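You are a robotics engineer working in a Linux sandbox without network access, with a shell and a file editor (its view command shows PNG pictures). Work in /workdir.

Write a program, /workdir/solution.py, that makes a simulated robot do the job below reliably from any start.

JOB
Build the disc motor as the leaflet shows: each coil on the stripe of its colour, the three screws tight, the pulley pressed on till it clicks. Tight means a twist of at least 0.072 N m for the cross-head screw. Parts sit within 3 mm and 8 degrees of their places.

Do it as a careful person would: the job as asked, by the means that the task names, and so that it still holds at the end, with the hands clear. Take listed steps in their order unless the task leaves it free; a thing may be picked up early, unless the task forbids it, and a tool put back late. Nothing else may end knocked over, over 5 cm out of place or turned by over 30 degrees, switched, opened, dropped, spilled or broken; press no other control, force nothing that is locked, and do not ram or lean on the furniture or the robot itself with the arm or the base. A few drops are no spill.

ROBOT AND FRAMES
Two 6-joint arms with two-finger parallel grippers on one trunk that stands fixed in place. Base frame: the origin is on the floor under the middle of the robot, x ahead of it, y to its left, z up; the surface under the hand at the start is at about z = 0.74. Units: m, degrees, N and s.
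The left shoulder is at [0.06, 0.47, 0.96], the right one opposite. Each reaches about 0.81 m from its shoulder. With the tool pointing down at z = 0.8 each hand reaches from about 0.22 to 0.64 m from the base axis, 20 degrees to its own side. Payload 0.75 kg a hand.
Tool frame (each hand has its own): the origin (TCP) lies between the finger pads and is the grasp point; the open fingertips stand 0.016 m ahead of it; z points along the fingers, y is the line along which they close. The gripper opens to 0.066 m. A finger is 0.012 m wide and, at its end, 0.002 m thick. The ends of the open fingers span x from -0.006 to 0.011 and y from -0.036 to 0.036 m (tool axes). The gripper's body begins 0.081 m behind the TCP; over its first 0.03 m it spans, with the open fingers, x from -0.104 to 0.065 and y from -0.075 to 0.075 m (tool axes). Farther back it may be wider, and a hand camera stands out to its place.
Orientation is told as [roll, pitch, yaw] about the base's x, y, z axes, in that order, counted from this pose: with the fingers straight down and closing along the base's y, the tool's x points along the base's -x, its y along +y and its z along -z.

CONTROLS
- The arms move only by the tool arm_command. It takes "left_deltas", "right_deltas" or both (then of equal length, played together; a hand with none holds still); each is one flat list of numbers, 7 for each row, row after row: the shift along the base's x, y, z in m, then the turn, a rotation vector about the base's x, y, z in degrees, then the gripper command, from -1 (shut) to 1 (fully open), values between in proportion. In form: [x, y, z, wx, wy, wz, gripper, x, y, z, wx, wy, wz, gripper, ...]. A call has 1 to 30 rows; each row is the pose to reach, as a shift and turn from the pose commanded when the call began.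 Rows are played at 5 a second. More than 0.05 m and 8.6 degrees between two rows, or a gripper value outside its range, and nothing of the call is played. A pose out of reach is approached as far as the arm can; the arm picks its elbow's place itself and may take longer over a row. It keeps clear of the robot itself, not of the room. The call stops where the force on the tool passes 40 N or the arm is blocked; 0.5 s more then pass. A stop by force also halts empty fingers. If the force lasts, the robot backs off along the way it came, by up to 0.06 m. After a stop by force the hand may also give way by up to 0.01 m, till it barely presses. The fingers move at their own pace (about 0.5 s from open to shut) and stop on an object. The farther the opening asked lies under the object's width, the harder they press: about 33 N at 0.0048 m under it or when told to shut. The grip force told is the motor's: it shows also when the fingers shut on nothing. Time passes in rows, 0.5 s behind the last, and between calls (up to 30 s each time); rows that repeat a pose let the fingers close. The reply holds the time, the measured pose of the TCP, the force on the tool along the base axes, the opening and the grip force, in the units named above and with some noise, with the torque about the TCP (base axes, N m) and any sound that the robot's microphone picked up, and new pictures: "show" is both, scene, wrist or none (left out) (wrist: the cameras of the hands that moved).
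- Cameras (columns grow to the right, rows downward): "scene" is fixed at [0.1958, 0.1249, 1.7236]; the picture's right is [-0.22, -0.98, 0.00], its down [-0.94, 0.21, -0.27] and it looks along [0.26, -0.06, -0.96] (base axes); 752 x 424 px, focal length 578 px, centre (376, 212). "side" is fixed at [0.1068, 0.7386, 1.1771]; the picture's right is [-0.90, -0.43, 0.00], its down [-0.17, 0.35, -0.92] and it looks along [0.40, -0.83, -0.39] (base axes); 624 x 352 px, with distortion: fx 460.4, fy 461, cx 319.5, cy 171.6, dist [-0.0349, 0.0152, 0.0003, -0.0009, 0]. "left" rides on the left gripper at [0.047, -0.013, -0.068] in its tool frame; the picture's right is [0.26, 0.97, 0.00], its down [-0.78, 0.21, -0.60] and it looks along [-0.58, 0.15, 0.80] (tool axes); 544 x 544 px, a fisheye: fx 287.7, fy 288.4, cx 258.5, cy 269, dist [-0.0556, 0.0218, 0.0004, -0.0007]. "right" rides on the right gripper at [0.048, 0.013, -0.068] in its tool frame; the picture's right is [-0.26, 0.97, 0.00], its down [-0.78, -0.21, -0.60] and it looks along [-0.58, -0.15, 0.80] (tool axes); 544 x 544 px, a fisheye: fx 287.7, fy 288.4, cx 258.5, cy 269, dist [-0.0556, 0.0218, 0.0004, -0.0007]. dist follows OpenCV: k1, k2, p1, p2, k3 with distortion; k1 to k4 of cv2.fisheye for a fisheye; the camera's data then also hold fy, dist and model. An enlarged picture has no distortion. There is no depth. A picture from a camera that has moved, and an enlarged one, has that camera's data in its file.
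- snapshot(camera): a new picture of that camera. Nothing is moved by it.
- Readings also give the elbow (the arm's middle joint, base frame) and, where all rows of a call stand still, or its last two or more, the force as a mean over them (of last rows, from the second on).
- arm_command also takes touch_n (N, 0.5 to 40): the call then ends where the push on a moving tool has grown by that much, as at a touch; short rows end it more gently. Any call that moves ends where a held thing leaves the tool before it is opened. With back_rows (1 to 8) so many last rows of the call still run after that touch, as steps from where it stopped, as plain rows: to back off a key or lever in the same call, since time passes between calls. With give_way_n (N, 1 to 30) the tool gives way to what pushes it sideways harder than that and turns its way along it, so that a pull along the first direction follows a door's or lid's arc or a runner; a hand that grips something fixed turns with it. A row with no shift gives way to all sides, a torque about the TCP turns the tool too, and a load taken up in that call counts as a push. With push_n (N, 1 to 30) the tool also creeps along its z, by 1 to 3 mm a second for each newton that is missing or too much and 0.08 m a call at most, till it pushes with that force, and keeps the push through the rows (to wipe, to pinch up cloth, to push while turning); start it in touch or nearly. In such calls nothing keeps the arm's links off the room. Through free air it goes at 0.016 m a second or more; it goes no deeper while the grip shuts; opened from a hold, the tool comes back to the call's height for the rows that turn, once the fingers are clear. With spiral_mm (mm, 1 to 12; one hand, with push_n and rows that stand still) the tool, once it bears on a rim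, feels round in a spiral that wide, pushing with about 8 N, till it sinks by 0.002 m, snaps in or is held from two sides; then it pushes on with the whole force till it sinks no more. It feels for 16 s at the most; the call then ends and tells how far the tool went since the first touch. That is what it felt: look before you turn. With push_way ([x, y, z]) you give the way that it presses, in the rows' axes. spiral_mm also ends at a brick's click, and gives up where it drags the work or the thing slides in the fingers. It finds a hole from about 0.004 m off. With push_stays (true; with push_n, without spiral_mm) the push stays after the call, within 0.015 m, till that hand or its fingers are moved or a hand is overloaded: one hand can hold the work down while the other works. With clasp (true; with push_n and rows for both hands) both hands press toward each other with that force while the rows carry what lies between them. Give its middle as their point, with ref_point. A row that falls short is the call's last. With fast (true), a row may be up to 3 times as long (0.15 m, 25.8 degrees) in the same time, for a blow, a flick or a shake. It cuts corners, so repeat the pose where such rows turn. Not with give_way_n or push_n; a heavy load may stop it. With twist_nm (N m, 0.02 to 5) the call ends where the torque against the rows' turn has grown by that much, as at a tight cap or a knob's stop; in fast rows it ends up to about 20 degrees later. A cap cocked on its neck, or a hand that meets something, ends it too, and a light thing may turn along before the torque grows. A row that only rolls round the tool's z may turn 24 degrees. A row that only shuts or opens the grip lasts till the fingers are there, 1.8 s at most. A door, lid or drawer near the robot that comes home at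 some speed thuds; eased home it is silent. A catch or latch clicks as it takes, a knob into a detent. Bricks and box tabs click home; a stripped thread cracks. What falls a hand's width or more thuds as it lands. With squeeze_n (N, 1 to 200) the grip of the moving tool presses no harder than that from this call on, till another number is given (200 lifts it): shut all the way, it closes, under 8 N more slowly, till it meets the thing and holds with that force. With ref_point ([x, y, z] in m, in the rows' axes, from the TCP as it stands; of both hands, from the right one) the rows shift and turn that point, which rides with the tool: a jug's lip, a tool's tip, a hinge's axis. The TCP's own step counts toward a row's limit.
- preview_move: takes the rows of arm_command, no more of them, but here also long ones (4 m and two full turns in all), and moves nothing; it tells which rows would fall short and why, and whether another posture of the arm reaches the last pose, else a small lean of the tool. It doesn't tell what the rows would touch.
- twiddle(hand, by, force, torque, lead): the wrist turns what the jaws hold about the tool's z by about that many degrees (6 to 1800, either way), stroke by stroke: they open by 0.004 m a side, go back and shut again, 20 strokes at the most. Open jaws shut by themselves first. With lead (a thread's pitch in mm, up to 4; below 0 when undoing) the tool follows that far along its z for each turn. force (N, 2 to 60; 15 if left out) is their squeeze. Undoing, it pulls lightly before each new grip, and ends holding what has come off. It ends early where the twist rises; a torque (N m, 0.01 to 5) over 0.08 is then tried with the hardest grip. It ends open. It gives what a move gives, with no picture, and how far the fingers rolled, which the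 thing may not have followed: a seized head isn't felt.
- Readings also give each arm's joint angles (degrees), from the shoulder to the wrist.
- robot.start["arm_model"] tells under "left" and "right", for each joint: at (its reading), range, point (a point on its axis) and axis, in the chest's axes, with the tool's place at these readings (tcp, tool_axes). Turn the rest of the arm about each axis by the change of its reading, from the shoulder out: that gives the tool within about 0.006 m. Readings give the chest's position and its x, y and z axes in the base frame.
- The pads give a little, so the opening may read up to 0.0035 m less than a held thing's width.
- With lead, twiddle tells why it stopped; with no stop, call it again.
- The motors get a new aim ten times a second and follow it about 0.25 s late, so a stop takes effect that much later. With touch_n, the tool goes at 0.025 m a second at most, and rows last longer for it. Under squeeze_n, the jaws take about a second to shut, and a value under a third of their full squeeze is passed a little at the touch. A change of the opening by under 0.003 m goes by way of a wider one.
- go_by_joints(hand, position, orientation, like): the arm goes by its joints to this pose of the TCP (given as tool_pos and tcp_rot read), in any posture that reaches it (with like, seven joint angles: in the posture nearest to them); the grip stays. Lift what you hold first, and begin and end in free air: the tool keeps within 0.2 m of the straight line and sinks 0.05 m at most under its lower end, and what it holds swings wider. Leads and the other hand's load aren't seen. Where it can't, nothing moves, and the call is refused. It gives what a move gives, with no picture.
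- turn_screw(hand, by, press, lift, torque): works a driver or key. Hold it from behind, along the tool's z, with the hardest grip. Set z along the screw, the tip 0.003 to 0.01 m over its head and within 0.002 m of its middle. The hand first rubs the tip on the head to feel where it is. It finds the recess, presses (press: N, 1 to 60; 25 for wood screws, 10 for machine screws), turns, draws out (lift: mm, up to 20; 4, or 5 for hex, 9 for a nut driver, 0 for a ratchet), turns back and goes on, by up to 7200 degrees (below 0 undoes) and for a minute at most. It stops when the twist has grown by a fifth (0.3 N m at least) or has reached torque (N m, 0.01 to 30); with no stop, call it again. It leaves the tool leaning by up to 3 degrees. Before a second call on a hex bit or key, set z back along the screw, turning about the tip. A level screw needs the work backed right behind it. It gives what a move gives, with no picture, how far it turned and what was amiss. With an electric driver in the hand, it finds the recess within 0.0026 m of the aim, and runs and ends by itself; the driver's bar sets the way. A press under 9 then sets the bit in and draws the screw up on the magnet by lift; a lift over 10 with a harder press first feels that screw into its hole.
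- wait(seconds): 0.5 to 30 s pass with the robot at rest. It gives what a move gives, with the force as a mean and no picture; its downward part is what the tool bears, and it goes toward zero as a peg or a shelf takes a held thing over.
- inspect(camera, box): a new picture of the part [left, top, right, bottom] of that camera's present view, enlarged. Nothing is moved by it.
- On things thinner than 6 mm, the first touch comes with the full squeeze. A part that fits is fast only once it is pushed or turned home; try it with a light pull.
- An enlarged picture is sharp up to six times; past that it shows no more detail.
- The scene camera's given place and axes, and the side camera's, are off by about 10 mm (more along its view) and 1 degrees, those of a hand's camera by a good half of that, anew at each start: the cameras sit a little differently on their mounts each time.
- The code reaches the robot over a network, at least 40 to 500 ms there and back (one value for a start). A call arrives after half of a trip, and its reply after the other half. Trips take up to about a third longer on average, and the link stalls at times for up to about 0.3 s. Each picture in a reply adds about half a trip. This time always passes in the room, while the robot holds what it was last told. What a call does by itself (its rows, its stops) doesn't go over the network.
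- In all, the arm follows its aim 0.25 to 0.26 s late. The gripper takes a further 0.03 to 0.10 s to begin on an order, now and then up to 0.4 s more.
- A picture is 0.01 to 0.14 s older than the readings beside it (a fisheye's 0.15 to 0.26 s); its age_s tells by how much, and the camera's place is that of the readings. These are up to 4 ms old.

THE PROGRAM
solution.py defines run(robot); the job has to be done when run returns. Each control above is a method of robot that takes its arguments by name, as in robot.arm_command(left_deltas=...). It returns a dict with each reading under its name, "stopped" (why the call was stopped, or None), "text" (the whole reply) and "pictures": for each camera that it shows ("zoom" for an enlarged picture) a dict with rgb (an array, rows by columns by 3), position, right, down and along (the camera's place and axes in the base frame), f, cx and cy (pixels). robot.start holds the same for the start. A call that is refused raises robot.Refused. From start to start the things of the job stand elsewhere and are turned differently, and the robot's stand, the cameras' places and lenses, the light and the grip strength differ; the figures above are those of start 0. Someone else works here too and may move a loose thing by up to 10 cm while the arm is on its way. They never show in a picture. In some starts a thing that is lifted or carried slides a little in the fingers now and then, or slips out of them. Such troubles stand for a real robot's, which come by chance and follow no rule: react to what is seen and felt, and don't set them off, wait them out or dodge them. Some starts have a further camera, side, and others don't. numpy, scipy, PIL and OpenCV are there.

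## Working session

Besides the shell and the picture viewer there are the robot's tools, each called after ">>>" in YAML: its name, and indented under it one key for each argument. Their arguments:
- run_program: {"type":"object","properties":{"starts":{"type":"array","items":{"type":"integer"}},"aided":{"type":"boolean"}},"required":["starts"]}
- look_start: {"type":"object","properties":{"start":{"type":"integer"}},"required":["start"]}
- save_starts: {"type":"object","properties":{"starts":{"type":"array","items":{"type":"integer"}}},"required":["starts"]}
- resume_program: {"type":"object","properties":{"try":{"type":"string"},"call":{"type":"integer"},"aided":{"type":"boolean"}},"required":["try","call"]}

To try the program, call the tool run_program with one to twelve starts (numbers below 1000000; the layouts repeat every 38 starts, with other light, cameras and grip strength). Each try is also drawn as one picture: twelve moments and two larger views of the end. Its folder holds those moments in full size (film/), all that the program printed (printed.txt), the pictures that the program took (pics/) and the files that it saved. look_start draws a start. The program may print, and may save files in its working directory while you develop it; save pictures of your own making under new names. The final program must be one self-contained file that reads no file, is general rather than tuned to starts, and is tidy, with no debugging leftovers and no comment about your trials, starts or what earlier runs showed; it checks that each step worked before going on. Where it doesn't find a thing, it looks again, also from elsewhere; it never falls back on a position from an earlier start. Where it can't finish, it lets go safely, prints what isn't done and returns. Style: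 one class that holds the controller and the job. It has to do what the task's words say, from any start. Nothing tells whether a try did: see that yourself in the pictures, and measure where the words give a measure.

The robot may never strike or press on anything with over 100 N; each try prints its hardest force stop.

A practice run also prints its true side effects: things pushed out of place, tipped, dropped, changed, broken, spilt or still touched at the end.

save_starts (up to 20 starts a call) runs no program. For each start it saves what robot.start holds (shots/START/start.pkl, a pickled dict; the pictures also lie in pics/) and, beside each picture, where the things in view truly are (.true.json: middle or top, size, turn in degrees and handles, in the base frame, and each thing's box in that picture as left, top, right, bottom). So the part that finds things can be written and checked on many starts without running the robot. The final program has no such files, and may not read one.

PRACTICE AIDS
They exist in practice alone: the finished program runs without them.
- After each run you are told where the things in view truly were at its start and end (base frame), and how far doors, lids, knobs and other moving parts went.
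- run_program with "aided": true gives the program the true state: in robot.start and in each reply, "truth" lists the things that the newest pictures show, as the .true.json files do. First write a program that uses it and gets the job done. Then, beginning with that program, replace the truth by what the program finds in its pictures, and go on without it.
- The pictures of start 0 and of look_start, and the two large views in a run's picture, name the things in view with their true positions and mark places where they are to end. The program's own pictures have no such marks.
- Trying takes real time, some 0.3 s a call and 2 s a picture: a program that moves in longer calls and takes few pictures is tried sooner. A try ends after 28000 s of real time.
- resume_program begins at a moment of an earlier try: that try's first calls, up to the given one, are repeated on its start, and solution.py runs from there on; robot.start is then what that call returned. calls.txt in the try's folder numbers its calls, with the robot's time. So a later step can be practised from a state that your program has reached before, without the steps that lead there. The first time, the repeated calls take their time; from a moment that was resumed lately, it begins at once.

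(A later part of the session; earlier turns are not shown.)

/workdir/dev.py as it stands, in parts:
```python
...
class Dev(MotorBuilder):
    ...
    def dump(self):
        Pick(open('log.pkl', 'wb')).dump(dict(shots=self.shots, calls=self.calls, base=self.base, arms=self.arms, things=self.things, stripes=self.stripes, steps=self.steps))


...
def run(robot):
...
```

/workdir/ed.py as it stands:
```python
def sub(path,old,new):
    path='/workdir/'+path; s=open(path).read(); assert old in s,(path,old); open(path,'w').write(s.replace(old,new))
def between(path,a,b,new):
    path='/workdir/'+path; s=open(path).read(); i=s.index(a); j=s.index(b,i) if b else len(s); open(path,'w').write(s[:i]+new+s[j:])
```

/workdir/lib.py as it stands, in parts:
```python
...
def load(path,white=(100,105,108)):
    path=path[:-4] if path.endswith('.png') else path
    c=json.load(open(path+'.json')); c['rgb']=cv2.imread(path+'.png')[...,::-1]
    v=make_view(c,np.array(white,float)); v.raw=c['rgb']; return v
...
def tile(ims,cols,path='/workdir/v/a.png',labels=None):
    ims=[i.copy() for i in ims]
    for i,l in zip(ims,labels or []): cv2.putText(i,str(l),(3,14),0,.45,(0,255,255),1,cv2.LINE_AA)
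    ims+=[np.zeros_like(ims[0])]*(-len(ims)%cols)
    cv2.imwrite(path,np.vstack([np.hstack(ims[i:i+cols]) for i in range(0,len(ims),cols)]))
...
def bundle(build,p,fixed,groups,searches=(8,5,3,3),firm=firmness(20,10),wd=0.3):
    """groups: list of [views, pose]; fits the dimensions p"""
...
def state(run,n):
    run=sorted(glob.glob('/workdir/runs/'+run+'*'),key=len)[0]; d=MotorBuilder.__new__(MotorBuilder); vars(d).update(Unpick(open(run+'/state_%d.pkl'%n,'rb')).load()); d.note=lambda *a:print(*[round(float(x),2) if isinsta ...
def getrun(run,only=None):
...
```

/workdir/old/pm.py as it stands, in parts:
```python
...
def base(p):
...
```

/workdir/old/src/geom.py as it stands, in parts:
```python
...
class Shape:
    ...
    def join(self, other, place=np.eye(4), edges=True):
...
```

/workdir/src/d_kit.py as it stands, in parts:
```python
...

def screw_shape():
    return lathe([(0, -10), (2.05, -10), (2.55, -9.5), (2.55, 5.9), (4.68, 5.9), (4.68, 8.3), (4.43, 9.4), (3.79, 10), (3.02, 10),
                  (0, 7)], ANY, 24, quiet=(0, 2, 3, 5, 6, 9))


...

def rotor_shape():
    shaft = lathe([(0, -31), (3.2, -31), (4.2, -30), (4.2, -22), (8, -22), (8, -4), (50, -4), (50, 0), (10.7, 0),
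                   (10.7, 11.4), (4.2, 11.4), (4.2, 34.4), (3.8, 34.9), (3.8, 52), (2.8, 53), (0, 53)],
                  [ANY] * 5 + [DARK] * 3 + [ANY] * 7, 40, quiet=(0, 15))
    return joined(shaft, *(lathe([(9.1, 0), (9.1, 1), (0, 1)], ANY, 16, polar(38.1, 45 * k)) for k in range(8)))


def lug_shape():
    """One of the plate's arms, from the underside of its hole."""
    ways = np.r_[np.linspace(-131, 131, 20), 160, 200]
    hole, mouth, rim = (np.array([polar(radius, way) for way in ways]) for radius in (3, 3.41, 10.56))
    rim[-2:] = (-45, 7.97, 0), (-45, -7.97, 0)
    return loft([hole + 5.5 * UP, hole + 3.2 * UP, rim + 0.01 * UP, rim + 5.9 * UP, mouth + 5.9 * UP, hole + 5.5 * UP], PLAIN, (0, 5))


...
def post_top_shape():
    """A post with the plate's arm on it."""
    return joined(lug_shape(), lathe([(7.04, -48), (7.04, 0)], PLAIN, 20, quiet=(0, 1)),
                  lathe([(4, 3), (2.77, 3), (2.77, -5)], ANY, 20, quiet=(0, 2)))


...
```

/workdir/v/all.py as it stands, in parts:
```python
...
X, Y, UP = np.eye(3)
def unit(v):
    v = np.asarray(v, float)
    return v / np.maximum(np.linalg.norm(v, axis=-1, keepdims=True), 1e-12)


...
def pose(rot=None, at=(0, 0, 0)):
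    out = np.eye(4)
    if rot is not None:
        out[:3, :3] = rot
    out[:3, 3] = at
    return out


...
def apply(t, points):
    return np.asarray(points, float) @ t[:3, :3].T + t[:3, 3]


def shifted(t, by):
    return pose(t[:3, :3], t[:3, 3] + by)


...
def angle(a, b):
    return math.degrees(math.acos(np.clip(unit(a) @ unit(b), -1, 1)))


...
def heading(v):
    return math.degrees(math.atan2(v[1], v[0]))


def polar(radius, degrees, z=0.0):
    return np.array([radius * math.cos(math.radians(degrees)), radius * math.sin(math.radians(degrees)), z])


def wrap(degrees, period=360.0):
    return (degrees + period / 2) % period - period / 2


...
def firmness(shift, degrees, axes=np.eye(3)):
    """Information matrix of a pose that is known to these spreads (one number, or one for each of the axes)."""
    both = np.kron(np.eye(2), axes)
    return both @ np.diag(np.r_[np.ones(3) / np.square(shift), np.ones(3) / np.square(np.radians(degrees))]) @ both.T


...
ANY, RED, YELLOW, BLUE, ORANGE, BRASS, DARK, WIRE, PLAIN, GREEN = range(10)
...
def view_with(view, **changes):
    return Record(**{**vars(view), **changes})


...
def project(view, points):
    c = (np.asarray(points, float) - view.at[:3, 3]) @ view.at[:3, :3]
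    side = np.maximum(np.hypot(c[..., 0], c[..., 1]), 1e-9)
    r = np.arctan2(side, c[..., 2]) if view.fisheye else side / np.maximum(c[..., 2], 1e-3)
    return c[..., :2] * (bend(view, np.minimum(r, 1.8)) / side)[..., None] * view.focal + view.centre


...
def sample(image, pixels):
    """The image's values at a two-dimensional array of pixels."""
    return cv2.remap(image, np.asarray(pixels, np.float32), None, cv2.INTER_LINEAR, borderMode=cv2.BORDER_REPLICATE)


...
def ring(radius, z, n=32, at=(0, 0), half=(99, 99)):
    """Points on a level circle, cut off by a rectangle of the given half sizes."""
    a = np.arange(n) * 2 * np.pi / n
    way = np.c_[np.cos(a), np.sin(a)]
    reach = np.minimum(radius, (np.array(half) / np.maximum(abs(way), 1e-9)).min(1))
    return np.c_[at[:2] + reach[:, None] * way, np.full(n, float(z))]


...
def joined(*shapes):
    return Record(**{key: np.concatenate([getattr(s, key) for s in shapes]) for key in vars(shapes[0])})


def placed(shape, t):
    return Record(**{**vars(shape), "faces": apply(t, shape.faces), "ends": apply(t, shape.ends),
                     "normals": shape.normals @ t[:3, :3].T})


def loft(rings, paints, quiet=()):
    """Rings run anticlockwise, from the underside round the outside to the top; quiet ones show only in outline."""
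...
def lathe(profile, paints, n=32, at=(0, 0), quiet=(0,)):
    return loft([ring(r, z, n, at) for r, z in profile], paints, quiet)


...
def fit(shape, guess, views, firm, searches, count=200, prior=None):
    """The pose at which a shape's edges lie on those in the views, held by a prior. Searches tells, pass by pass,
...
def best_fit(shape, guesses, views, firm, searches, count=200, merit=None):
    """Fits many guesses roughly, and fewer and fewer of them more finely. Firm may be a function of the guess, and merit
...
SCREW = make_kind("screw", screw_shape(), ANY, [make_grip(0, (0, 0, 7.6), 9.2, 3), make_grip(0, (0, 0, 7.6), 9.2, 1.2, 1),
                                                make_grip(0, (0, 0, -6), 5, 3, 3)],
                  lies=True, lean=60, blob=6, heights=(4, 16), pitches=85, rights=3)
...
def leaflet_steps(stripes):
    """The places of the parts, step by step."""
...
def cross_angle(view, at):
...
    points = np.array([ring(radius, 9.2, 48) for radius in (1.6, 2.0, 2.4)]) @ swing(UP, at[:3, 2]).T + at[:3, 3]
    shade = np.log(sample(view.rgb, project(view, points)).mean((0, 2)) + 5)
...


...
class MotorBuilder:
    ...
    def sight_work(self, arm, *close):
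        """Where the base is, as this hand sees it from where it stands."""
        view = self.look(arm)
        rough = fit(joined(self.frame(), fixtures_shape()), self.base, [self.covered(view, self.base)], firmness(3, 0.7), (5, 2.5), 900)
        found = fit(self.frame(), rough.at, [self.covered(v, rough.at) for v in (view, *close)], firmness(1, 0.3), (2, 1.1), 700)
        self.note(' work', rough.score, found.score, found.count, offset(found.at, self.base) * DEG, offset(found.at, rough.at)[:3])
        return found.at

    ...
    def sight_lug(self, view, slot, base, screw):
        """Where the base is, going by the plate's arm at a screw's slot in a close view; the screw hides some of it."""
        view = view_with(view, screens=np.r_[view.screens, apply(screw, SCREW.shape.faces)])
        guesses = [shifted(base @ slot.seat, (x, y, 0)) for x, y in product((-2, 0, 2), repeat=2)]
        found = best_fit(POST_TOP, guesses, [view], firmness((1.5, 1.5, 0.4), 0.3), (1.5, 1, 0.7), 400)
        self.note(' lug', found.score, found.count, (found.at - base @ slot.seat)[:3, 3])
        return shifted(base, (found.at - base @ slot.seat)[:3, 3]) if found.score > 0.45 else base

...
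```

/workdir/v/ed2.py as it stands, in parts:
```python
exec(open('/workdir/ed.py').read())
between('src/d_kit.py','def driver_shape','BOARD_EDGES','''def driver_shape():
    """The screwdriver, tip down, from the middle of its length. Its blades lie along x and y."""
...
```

```bash
cd /workdir && grep -vE "settle" runs/031_start0/notes.txt | cut -c1-150 | sed -n '/^365 /,$p' | grep -E " in |over|CHECK|STOP|hold" 
```

```text
374 t672  hold 0.63 464 [-0.22 -0.05 -0.06  0.33 -0.39  0.08]
374 t672  in 14.96 6.1 7.77
376 t674  hold 0.75 464 [-1.    0.25  0.58 -0.45 -2.13  0.35]
380 t679  over True [2.28 1.07 4.58] [ 0.18  0.22 -0.4 ]
384 t683  hold 0.7 463 [-0.12 -0.03  0.41 -0.36 -0.44 -0.68]
389 t688  over True [2.9  1.99 5.91] [0.11 0.04 0.21]
399 t699  hold 0.6 461 [-0.64  0.05  0.29 -0.18 -1.32 -0.12]
399 t699  in 10.63 5.65 6.78
401 t702  hold 0.7 456 [-0.86  0.07  0.48 -0.12 -2.1   0.29]
409 t711  over True [1.63 1.36 4.93] [-0.57  0.35  0.38]
419 t721  hold 0.63 454 [-0.65  0.05  0.44 -0.33 -1.44 -0.27]
419 t721  in 11.05 5.11 6.89
421 t724  hold 0.72 440 [-1.01  0.36  0.07 -0.22 -2.16  0.45]
429 t733  over True [1.84 1.26 5.42] [ 0.04  0.38 -0.34]
439 t744  hold 0.62 452 [-0.71 -0.15  0.35 -0.22 -1.57 -0.19]
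439 t744  in 12.86 5.23 7.1
441 t746  hold 0.72 438 [-0.87  0.29  0.02 -0.07 -2.12  0.82]
445 t751  over True [2.6  1.09 6.46] [ 0.11 -0.1   0.21]
449 t755  hold 0.71 434 [-0.09 -0.08  0.06  0.06 -0.31  0.03]
454 t760  over True [2.46 1.99 5.04] [-0.02  0.14  0.18]
464 t771  hold 0.65 443 [-0.29  0.02  0.27 -0.05 -0.39 -0.07]
464 t771  in 10.12 4.66 5.79
466 t774  hold 0.71 441 [-0.55 -0.06 -0.04  0.19 -1.42  0.84]
471 t780  over True [2.12 1.74 5.06] [ 0.31 -0.31  0.49]
482 t791  hold 0.64 441 [-0.61 -0.04  0.27 -0.12 -1.32 -0.2 ]
482 t791  in 11.62 4.55 6.78
484 t794  hold 0.7 401 [-0.79  0.18 -0.01 -0.24 -1.84 -0.73]
490 t801  over True [2.4  1.37 5.57] [ 0.05 -0.34  0.96]
500 t812  hold 0.68 400 [-0.52  0.04  0.3  -0.07 -0.91  0.45]
500 t812  in 10.14 3.66 5.66
```

```bash
cd /workdir && cat > v/q1.py <<'E'
exec(open('/workdir/lib.py').read())
for r in ['031_start0','031_start5','031_start9']:
    R=getrun(r,[-1])
    print(r)
    last=None; tot=0; out=[]
    for n,name,k,rep,aims in R.calls:
        T=[t for t in rep.get('truth',[]) if ('head screw' in t['name'] and t['centre'][2]>0.79 and t['centre'][2]<0.815)]
        if T:
            y=T[0]['yaw']
            if last is not None and y!=last:
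                dd=(y-last+300)%360-300; tot+=dd; out.append('%d:%d(%d,z%d)'%(n,dd,tot,T[0]['centre'][2]*1000-800))
            last=y
    print(' '.join(out))
E
python3 v/q1.py; sed -n '/^236 /,/^268 /p' runs/031_start0/notes.txt | grep -E "stroke|at head|screw|STOP" | cut -c1-160;  sed -n '/^226 /,/^242 /p' runs/031_start5/notes.txt | grep -E "stroke|at head|screw|STOP" | cut -c1-160; sed -n '/^247 /,/^273 /p' runs/031_start9/notes.txt | grep -E "stroke|at head|screw|STOP" | cut -c1-160
```

```text
031_start0
85:-99(-99,z14) 86:-1(-100,z14) 90:-104(-204,z13) 94:-99(-303,z13) 98:-98(-401,z13) 103:-102(-503,z13) 108:-109(-612,z13) 113:-101(-713,z12) 118:-99(-812,z12) 123:-100(-912,z12) 128:-102(-1014,z12) 133:-99(-1113,z11) 134:1(-1112,z11) 138:-99(-1211,z11) 143:-51(-1262,z11) 148:-51(-1313,z11) 153:-57(-1370,z11) 158:-58(-1428,z11) 163:-50(-1478,z10) 168:-52(-1530,z10) 173:-50(-1580,z10) 178:-51(-1631,z10) 183:-5(-1636,z10) 184:-1(-1637,z10) 188:-51(-1688,z10) 193:-51(-1739,z10) 199:-49(-1788,z10) 205:-51(-1839,z10) 210:-50(-1889,z10) 215:-50(-1939,z9) 220:-66(-2005,z9) 225:-53(-2058,z9) 230:-50(-2108,z9) 235:-50(-2158,z9) 240:-18(-2176,z9) 245:-1(-2177,z9) 249:-6(-2183,z9) 260:-1(-2184,z9) 265:-1(-2185,z9) 293:-6(-2191,z9) 295:-7(-2198,z9) 297:-8(-2206,z9) 299:-8(-2214,z9) 301:-7(-2221,z9) 303:-6(-2227,z9) 305:-1(-2228,z9)
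031_start5
86:-89(-89,z14) 90:-89(-178,z13) 93:-89(-267,z13) 96:-89(-356,z13) 97:-1(-357,z13) 99:-89(-446,z13) 104:-90(-536,z13) 107:-90(-626,z12) 110:-90(-716,z12) 114:-90(-806,z12) 119:-91(-897,z12) 124:-90(-987,z12) 129:-89(-1076,z11) 134:-90(-1166,z11) 139:-90(-1256,z11) 144:-90(-1346,z11) 149:-51(-1397,z11) 154:-50(-1447,z11) 159:-50(-1497,z10) 164:-50(-1547,z10) 169:-52(-1599,z10) 174:-52(-1651,z10) 179:-51(-1702,z10) 184:-52(-1754,z10) 189:-51(-1805,z10) 194:-50(-1855,z10) 199:-51(-1906,z10) 204:-51(-1957,z9) 209:-50(-2007,z9) 214:-52(-2059,z9) 219:-51(-2110,z9) 224:-49(-2159,z9) 229:-16(-2175,z9) 239:-2(-2177,z9)
031_start9
96:-88(-88,z14) 99:-87(-175,z13) 103:-87(-262,z13) 108:-88(-350,z13) 111:-88(-438,z13) 115:-86(-524,z13) 116:-1(-525,z13) 120:-88(-613,z12) 125:-100(-713,z12) 130:-85(-798,z12) 135:-87(-885,z12) 140:-88(-973,z12) 145:-90(-1063,z11) 146:1(-1062,z11) 150:-90(-1152,z11) 155:-90(-1242,z11) 160:-50(-1292,z11) 165:-50(-1342,z11) 170:-50(-1392,z11) 175:-50(-1442,z11) 180:-51(-1493,z10) 185:-49(-1542,z10) 190:-50(-1592,z10) 195:-52(-1644,z10) 200:-51(-1695,z10) 205:-51(-1746,z10) 210:-43(-1789,z10) 215:-49(-1838,z10) 220:-51(-1889,z10) 225:-48(-1937,z9) 230:-48(-1985,z9) 235:-48(-2033,z9) 240:-51(-2084,z9) 245:-49(-2133,z9) 250:-42(-2175,z9) 270:-1(-2176,z9) 292:1(-2175,z9) 324:-3(-2178,z9) 326:-8(-2186,z9) 328:-7(-2193,z9) 330:-8(-2201,z9) 332:-8(-2209,z9) 334:-7(-2216,z9) 336:-8(-2224,z9)
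226 t490 screw 31 -0.56 6.34 35.68 0
228 t493  at head [-0.23 -0.48  0.96]
229 t496  stroke 50 7.7 26.0 0.08 [ 0.59 -0.63  0.89]
231 t500 screw 32 -0.77 -10.87 -17.2 0
233 t503  at head [ 0.18 -0.68  1.53]
234 t506  stroke 50 7.4 26.0 -0.04 [ 0.5 -1.1  2. ]
236 t509 screw 33 -0.64 -11.99 -1.12 1
238 t512  at head [1.11 0.05 2.05]
239 t515  stroke 50 7.3 26.4 0.13 [ 1.72 -1.05  2.18]
241 t518 screw 34 -0.66 -13.18 -1.2 2
247 t556 screw 32 -0.54 -8.57 42.05 0
249 t559  at head [ 0.33 -0.92  1.88]
250 t563  stroke 50 8.3 20.8 -0.06 [-0.06 -1.64  1.63]
252 t566 screw 33 -0.69 38.49 -42.94 0
254 t570  at head [ 1.29 -1.15  3.82]
255 t573  stroke 50 0.0 15.7 -0.07 [ 0.6  -1.07  3.71]
257 t577 screw 34 -0.7 38.92 0.43 0
259 t580  at head [ 0.46 -2.    6.17]
260 t584  stroke 50 0.0 16.8 -0.07 [ 0.53 -2.28  3.78]
262 t587 screw 35 -0.72 38.68 -0.24 0
264 t591  at head [ 0.96 -0.76  3.5 ]
265 t594  stroke 50 7.6 21.4 -0.11 [ 0.48 -2.5   2.87]
267 t598 screw 36 -0.7 38.12 -0.56 1
269 t601  at head [0.91 0.92 1.49]
270 t605  stroke 50 7.7 20.9 -0.07 [ 0.64 -2.63  1.76]
272 t608 screw 37 -0.69 38.77 0.65 2
```

```bash
cd /workdir && cat > v/q4.py <<'E'
exec(open('/workdir/lib.py').read())
ims=[];lab=[]
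for r,ns in (('031_start0',(280,290,292,296,304,320,330)),('031_start5',(253,264,293)),('031_start9',(287,293,323,329,337,340,341))):
    R=getrun(r,ns)
    for v in R.views:
        ims.append(cv2.resize(((v.raw[...,::-1]/255.)**.7*255).astype('u1'),(300,300),interpolation=cv2.INTER_AREA)); lab.append('%s %d'%(r[4:],v.n))
tile(ims,6,labels=lab)
E
python3 v/q4.py
```

```text
(no output)
```

View /workdir/v/a.png

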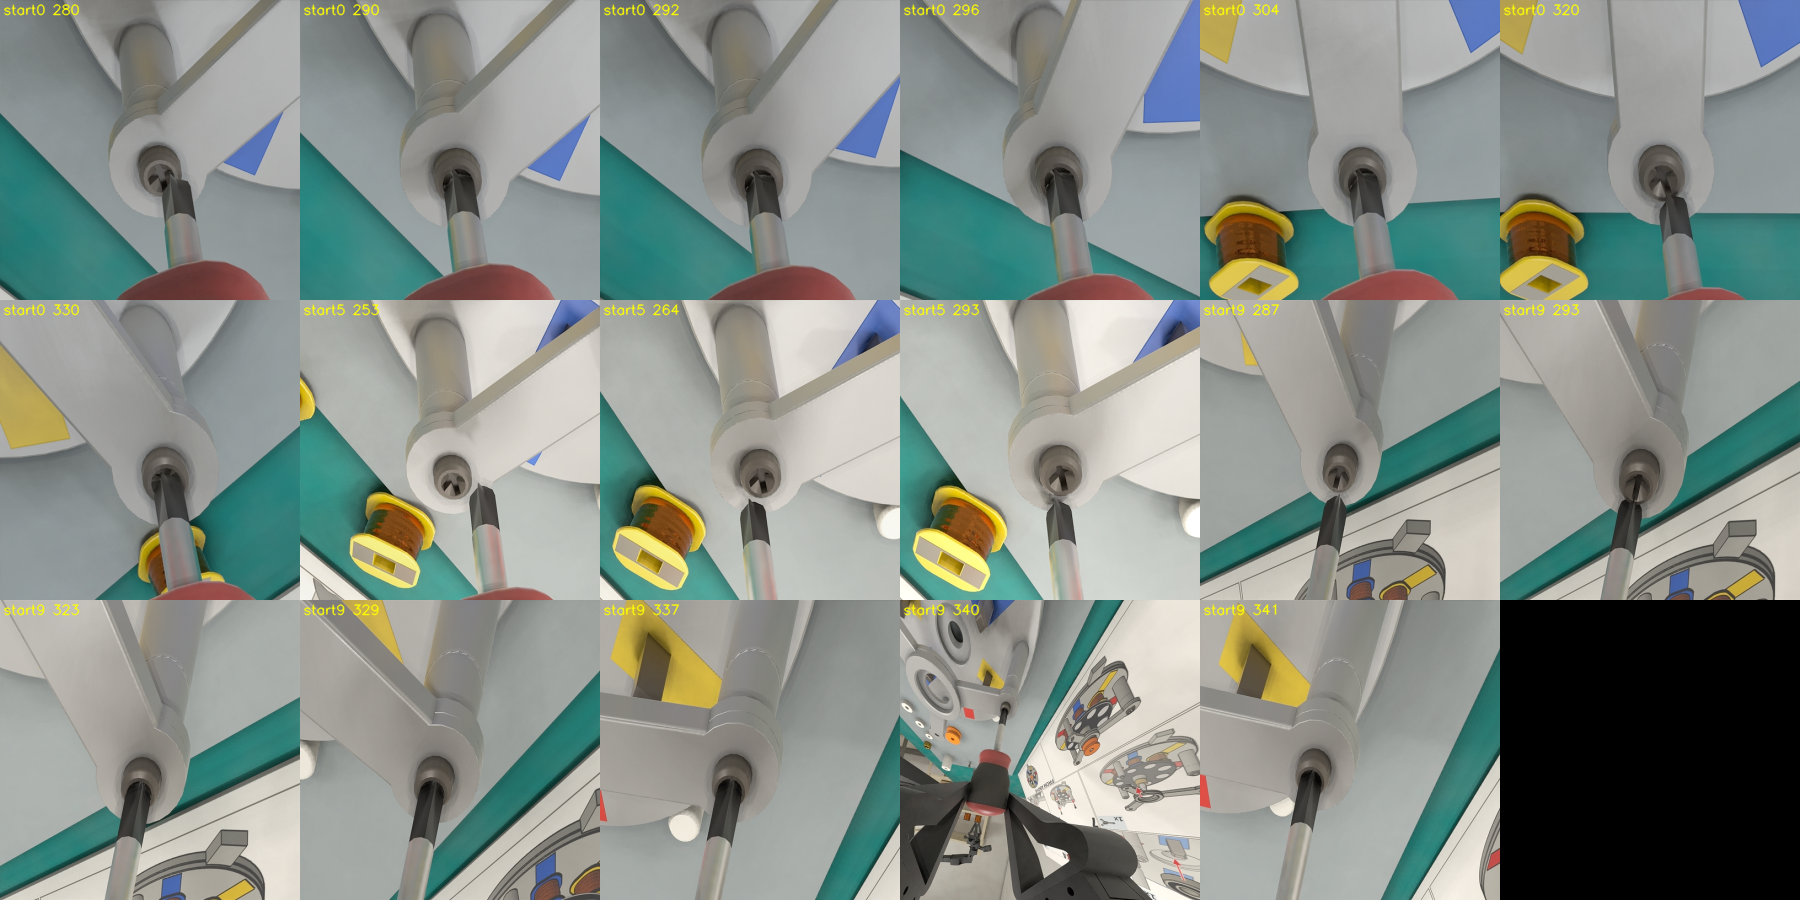

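```bash
cd /workdir && cat > v/q5.py <<'E'
exec(open('/workdir/lib.py').read())
import pickle
D=[]
for r,k in (('031_start0',0),('031_start5',0),('031_start9',0),('031_start1',2),('031_start2',2),('031_start22',2)):
    R=getrun(r,[-1]); sts=sorted(int(f.split('_')[-1][:-4]) for f in glob.glob(R.dir+'/state_*'))
    st=[s for s in sts if s<100][-1]
    last=None; tot=0; H={}
    for n,name,kk,rep,aims in R.calls:
        T=[t for t in rep.get('truth',[]) if ('head screw' in t['name'] and t['centre'][2]>0.79 and t['centre'][2]<0.8155)]
        if T and n>=st:
            y=T[0]['yaw']
            if last is not None: tot+=(y-last+300)%360-300
            last=y
        H[n]=(max((2170+tot)/450,0),last)
    ns=[s['n'] for s in R.shots if s['n']>=st and s['why'] in('sight_screw','sight_work')]
    d=state(r,st); d.note=lambda *a:0; slot=leaflet_steps(d.stripes)[5][k]; base=d.base; d.look=None
    for n in ns:
        v=getrun(r,[n]).views[-1]; d.look=lambda *a:v
        if v.held: continue
        if v.why=='sight_work': base=d.sight_work(v.arm); continue
        h,yaw=H[n]
        b=d.sight_lug(v,slot,base,shifted(base@slot.seat,UP*h)); base=shifted(base,(b-base)[:3,3]*(1,1,0))
        v.raw=None; v.arm=None; v.rgb=v.rgb.astype(np.float16)
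        if n==st or len(D)%2==0 or h==0 or 1: D.append(Record(run=r,n=n,view=v,seat=base@slot.seat,h=h,yaw=yaw))
pickle.dump([{**vars(x),'view':vars(x.view)} for x in D],open('/workdir/v/heads.pkl','wb')); print(len(D),D[0].view.rgb.shape)
E
time python3 v/q5.py; cat src/f_find.py | grep -n "def cross_angle" -A22
```

```text
147 (544, 544, 3)
226:def cross_angle(view, at):
227-    """By how many degrees, of 90, the dark slots in a screw's head are turned in the room."""
228-    points = np.array([ring(radius, 9.2, 48) for radius in (1.6, 2.0, 2.4)]) @ swing(UP, at[:3, 2]).T + at[:3, 3]
229-    shade = np.log(sample(view.rgb, project(view, points)).mean((0, 2)) + 5)
230-    return -np.angle(-np.fft.fft(shade)[4], deg=True) / 4
231-
232-
real	0m22.293s
user	0m19.526s
sys	0m2.639s
```

```bash
cd /workdir && cat > v/q6.py <<'E'
exec(open('/workdir/lib.py').read())
D=[Record(**{**x,'view':Record(**{**x['view'],'rgb':x['view']['rgb'].astype(np.float32)})}) for x in pickle.load(open('/workdir/v/heads.pkl','rb'))]
def build_for(h):
    def build(p):
        ways = np.r_[np.linspace(-131, 131, 20), 160, 200]
        hole, mouth, rim = (np.array([polar(radius, way) for way in ways]) for radius in (3, 3.41, p['rim']))
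        rim[-2:] = (-45, 7.97, 0), (-45, -7.97, 0)
        lug=loft([hole + 5.5 * UP, hole + 3.2 * UP, rim + 0.01 * UP, rim + p['thick'] * UP, mouth + p['thick'] * UP, hole + 5.5 * UP], PLAIN, (0, 5))
        post=lathe([(p['post'], -48), (p['post'], 0)], PLAIN, 20, quiet=(0, 1))
        head=lathe([(0, p['under']), (p['R'], p['under']), (p['R'], p['z1']), (p['R2'], p['top']-0.6), (p['R3'], p['top']), (p['R4'], p['top']), (0, 7)], ANY, 24, quiet=(0, 2, 3, 6))
        return joined(lug,post,placed(head,pose(None,UP*h)))
    return build
p0=dict(rim=10.56,thick=5.9,post=7.04,under=5.9,R=4.6,z1=8.3,R2=4.35,top=10,R3=3.72,R4=2.96)
for name,sel,h in (('seated',[x for x in D if x.h<0.15],0.03),('loose',[x for x in D if x.h>4.5],4.75),('mid',[x for x in D if 2.2<x.h<2.8],2.5)):
    print(name,len(sel),[x.run[9:] for x in sel],np.mean([x.h for x in sel]))
    h=np.mean([x.h for x in sel])
    p,poses=bundle(build_for(h),p0,('z1',),[[[x.view],x.seat] for x in sel],searches=(8,5,3,3),firm=firmness((1.5,1.5,.5),.3))
    print(np.mean([(a-x.seat)[:3,3] for a,x in zip(poses,sel)],0))
E
time python3 v/q6.py
```

```text
seated 21 ['0', '0', '0', '0', '0', '0', '0', '0', '5', '5', '5', '5', '5', '9', '9', '9', '9', '9', '9', '2', '2'] 0.025185185185185182
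rim=10.59(0.01) thick=5.65(0.01) post=6.85(0.01) under=5.60(0.01) R=4.46(0.01) R2=4.01(0.02) top=9.56(0.01) R3=3.61(0.01) R4=2.84(0.01)
[-0.29 -1.04  0.31]
loose 15 ['0', '0', '0', '5', '5', '5', '9', '9', '9', '1', '1', '2', '2', '22', '22'] 4.781185185185184
rim=10.66(0.01) thick=5.52(0.01) post=7.13(0.01) under=5.85(0.02) R=4.59(0.01) R2=4.28(0.01) top=9.93(0.02) R3=3.69(0.01) R4=2.91(0.01)
[ 0.1   0.31 -0.97]
mid 13 ['0', '0', '0', '5', '5', '5', '9', '9', '9', '2', '2', '22', '22'] 2.4690598290598293
rim=10.43(0.01) thick=5.74(0.01) post=6.87(0.01) under=5.73(0.02) R=4.47(0.01) R2=4.15(0.01) top=9.74(0.02) R3=3.62(0.01) R4=2.85(0.01)
[-0.2  -0.73  0.34]
real	0m4.278s
user	0m3.817s
sys	0m0.460s
```

```bash
cd /workdir && cat > v/q7.py <<'E'
exec(open('/workdir/lib.py').read())
D=[Record(**{**x,'view':Record(**{**x['view'],'rgb':x['view']['rgb'].astype(np.float32)})}) for x in pickle.load(open('/workdir/v/heads.pkl','rb'))][::2]
def shapes(p):
    ways = np.r_[np.linspace(-131, 131, 20), 160, 200]
    hole, mouth, rim = (np.array([polar(radius, way) for way in ways]) for radius in (3, 3.41, p['rim']))
    rim[-2:] = (-45, 7.97, 0), (-45, -7.97, 0)
    lug=loft([hole + 5.5 * UP, hole + 3.2 * UP, rim + 0.01 * UP, rim + p['thick'] * UP, mouth + p['thick'] * UP, hole + 5.5 * UP], PLAIN, (0, 5))
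    post=lathe([(p['post'], -48), (p['post'], 0)], PLAIN, 20, quiet=(0, 1))
    head=lathe([(0, p['under']), (p['R'], p['under']), (p['R'], p['z1']), (p['R2'], p['top']-0.6), (p['R3'], p['top']), (p['R4'], p['top']), (0, 7)], ANY, 24, quiet=(0, 2, 3, 6))
    return joined(lug,post),head
def ev(p,show=False):
    lug,head=shapes(p); out=[]
    for x in D:
        vv=view_with(x.view,screens=np.r_[x.view.screens,apply(shifted(x.seat,UP*x.h),SCREW.shape.faces)])
        f=fit(lug,x.seat,[vv],firmness((1.5,1.5,.4),.3),(1,.7,.7),400); seat=shifted(x.seat,(f.at-x.seat)[:3,3])
        g=best_fit(head,[shifted(seat,UP*(x.h+k)) for k in(-1,0,1)],[x.view],firmness((0.3,0.3,1),1),(1.5,1,.6),300)
        s=unit((seat[:3,3]-x.view.at[:3,3])*(1,1,0)); o=(g.at-seat)[:3,3]
        out.append((x.h,o[2]-x.h,o@s,o@np.cross(UP,s),(f.at-x.seat)[2,3],f.score,g.score,angle(x.view.at[:3,3]-seat[:3,3],UP),wrap(cross_angle(x.view,g.at)-x.yaw,90),int(x.run[9:])))
    out=np.array(out); print(p,'\n',out.mean(0),out.std(0))
    if show:
        for s in set(out[:,-1]): print(s,out[out[:,-1]==s].mean(0),out[out[:,-1]==s].std(0))
    return out
p0=dict(rim=10.56,thick=5.9,post=7.04,under=5.9,R=4.68,z1=8.3,R2=4.43,top=10,R3=3.79,R4=3.02)
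p1=dict(rim=10.55,thick=5.7,post=7.0,under=5.8,R=4.52,z1=8.2,R2=4.2,top=9.85,R3=3.65,R4=2.89)
if __name__=='__main__':
    ev(p0); ev(p1,1)
E
time python3 v/q7.py
```

```text
{'rim': 10.56, 'thick': 5.9, 'post': 7.04, 'under': 5.9, 'R': 4.68, 'z1': 8.3, 'R2': 4.43, 'top': 10, 'R3': 3.79, 'R4': 3.02} 
 [ 2.02 -1.05  1.    0.14 -0.5   0.61  0.75 48.45 -1.91  5.85] [ 1.57  0.7   0.17  0.23  0.36  0.08  0.06 12.58  4.2   6.24]
{'rim': 10.55, 'thick': 5.7, 'post': 7.0, 'under': 5.8, 'R': 4.52, 'z1': 8.2, 'R2': 4.2, 'top': 9.85, 'R3': 3.65, 'R4': 2.89} 
 [ 2.02  0.   -0.02  0.13 -0.08  0.58  0.8  48.5  -1.96  5.85] [ 1.57  0.24  0.26  0.23  0.32  0.09  0.05 12.59  4.45  6.24]
0.0 [ 1.8  -0.13  0.05  0.06 -0.28  0.48  0.79 51.86 -3.64  0.  ] [1.56 0.27 0.22 0.12 0.25 0.06 0.05 3.95 3.56 0.  ]
1.0 [ 4.49  0.47  0.11  0.07  0.14  0.65  0.86 23.46  0.2   1.  ] [0.33 0.26 0.06 0.13 0.18 0.   0.02 6.01 3.05 0.  ]
2.0 [ 2.08  0.15 -0.18  0.08 -0.01  0.69  0.84 26.55  4.49  2.  ] [1.52 0.29 0.19 0.1  0.17 0.07 0.03 1.25 3.19 0.  ]
5.0 [ 1.94 -0.04  0.21  0.03 -0.31  0.58  0.78 58.57  1.09  5.  ] [1.53 0.14 0.17 0.11 0.21 0.03 0.03 1.39 3.44 0.  ]
9.0 [ 1.9   0.06 -0.27  0.35  0.23  0.63  0.85 55.21 -5.6   9.  ] [1.52 0.08 0.14 0.32 0.21 0.04 0.04 1.42 1.22 0.  ]
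22.0 [ 2.36  0.03 -0.02  0.05  0.12  0.62  0.72 27.02 -3.17 22.  ] [1.4  0.24 0.23 0.13 0.18 0.05 0.03 1.06 2.5  0.  ]
real	0m5.012s
user	0m4.539s
sys	0m0.472s
```

```bash
cd /workdir && cat > v/e1.py <<'E'
exec(open('/workdir/ed.py').read())
between('src/d_kit.py','def screw_shape():','def rotor_shape():','''HEAD = [(4.52, 5.8), (4.52, 8.2), (4.2, 9.25), (3.65, 9.85), (2.89, 9.85), (0, 7)]


def screw_shape():
    return lathe([(0, -10), (2, -10), (2.5, -9.5), (2.5, 5.8)] + HEAD, ANY, 24, quiet=(0, 2, 3, 5, 6, 9))


def head_shape():
    return lathe([(0, 5.8)] + HEAD, ANY, 24, quiet=(0, 2, 3, 6))


''')
sub('src/d_kit.py','(3, 3.41, 10.56)','(3, 3.41, 10.55)')
sub('src/d_kit.py','rim + 5.9 * UP, mouth + 5.9 * UP, hole + 5.5 * UP]','rim + 5.7 * UP, mouth + 5.7 * UP, hole + 5.3 * UP]')
sub('src/d_kit.py','loft([hole + 5.5 * UP,','loft([hole + 5.3 * UP,')
sub('src/d_kit.py','[(7.04, -48), (7.04, 0)]','[(7, -48), (7, 0)]')
E
python3 v/e1.py; cat > v/q8.py <<'E'
exec(open('/workdir/lib.py').read())
D=[Record(**{**x,'view':Record(**{**x['view'],'rgb':x['view']['rgb'].astype(np.float32)})}) for x in pickle.load(open('/workdir/v/heads.pkl','rb'))]
for x in D:
    g=best_fit(head_shape(),[shifted(x.seat,UP*(x.h+k)) for k in(-1,0,1)],[x.view],firmness((1,1,.3),1),(1.5,1,.6),300); x.at=g.at
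def ca(view,at,radii,z0,k,far):
    P=np.array([ring(r,z0-k*(2.89-r),72) for r in radii])
    points=P+at[:3,3]
    shade=np.log(sample(view.rgb,project(view,points)).mean(2)+5)
    a=np.radians(np.arange(72)*5); s=np.radians(heading(at[:3,3]-view.at[:3,3]))
    w=1+far*np.cos(a-s)
    sh=shade.mean(0); sh=sh-(sh*w).sum()/w.sum()
    return np.angle(-(sh*w*np.exp(4j*a)).sum(),deg=True)/4
res=[]
for radii in ((1.6,2,2.4),(2,2.3,2.6),(2.3,2.6),(1.9,2.2)):
  for z0 in (9.2,9.5,9.85):
    for k in (0,.4,.7,1,1.3):
      for far in (0,.5,1):
        e=np.array([wrap(ca(x.view,x.at,radii,z0,k,far)-x.yaw,90) for x in D]); res.append((np.sqrt((e**2).mean()),abs(e).max(),radii,z0,k,far,e))
res.sort(key=lambda r:r[0])
for r in res[:8]: print(r[:-1],[ (s,round(np.mean([e for e,x in zip(r[-1],D) if x.run==s]),1)) for s in sorted(set(x.run for x in D))])
E
time python3 v/q8.py
```

```text
(np.float64(3.779027234553908), np.float64(7.9138109784636725), (2.3, 2.6), 9.85, 1, 0) [('031_start0', np.float64(-0.3)), ('031_start1', np.float64(2.2)), ('031_start2', np.float64(3.9)), ('031_start22', np.float64(-2.5)), ('031_start5', np.float64(2.5)), ('031_start9', np.float64(-4.6))]
(np.float64(3.815328300963208), np.float64(14.506941283605983), (1.6, 2, 2.4), 9.5, 0.4, 0.5) [('031_start0', np.float64(-2.0)), ('031_start1', np.float64(2.6)), ('031_start2', np.float64(3.8)), ('031_start22', np.float64(-2.6)), ('031_start5', np.float64(2.0)), ('031_start9', np.float64(-4.3))]
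(np.float64(3.825433959932393), np.float64(7.618008539510882), (2, 2.3, 2.6), 9.5, 0.4, 0) [('031_start0', np.float64(-0.8)), ('031_start1', np.float64(2.6)), ('031_start2', np.float64(3.9)), ('031_start22', np.float64(-2.7)), ('031_start5', np.float64(2.2)), ('031_start9', np.float64(-4.3))]
(np.float64(3.859515747268023), np.float64(7.254047680725137), (2.3, 2.6), 9.5, 0.4, 0) [('031_start0', np.float64(0.0)), ('031_start1', np.float64(2.2)), ('031_start2', np.float64(4.1)), ('031_start22', np.float64(-2.7)), ('031_start5', np.float64(2.7)), ('031_start9', np.float64(-4.8))]
(np.float64(3.868688100372102), np.float64(7.908354429943017), (2, 2.3, 2.6), 9.85, 1, 0) [('031_start0', np.float64(-0.2)), ('031_start1', np.float64(2.6)), ('031_start2', np.float64(3.9)), ('031_start22', np.float64(-2.6)), ('031_start5', np.float64(2.9)), ('031_start9', np.float64(-4.4))]
(np.float64(3.873997445545962), np.float64(12.87910341461334), (1.9, 2.2), 9.5, 0.4, 0.5) [('031_start0', np.float64(-1.5)), ('031_start1', np.float64(3.3)), ('031_start2', np.float64(3.8)), ('031_start22', np.float64(-2.7)), ('031_start5', np.float64(2.2)), ('031_start9', np.float64(-4.2))]
(np.float64(3.87564702928746), np.float64(8.741840620341804), (1.6, 2, 2.4), 9.5, 0.4, 0) [('031_start0', np.float64(-2.7)), ('031_start1', np.float64(2.0)), ('031_start2', np.float64(3.5)), ('031_start22', np.float64(-2.6)), ('031_start5', np.float64(1.0)), ('031_start9', np.float64(-3.7))]
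(np.float64(3.938524763506759), np.float64(11.942887667136546), (1.9, 2.2), 9.2, 0, 0.5) [('031_start0', np.float64(-1.8)), ('031_start1', np.float64(3.3)), ('031_start2', np.float64(3.8)), ('031_start22', np.float64(-2.6)), ('031_start5', np.float64(2.1)), ('031_start9', np.float64(-4.4))]
real	0m7.011s
user	0m6.389s
sys	0m0.460s
```

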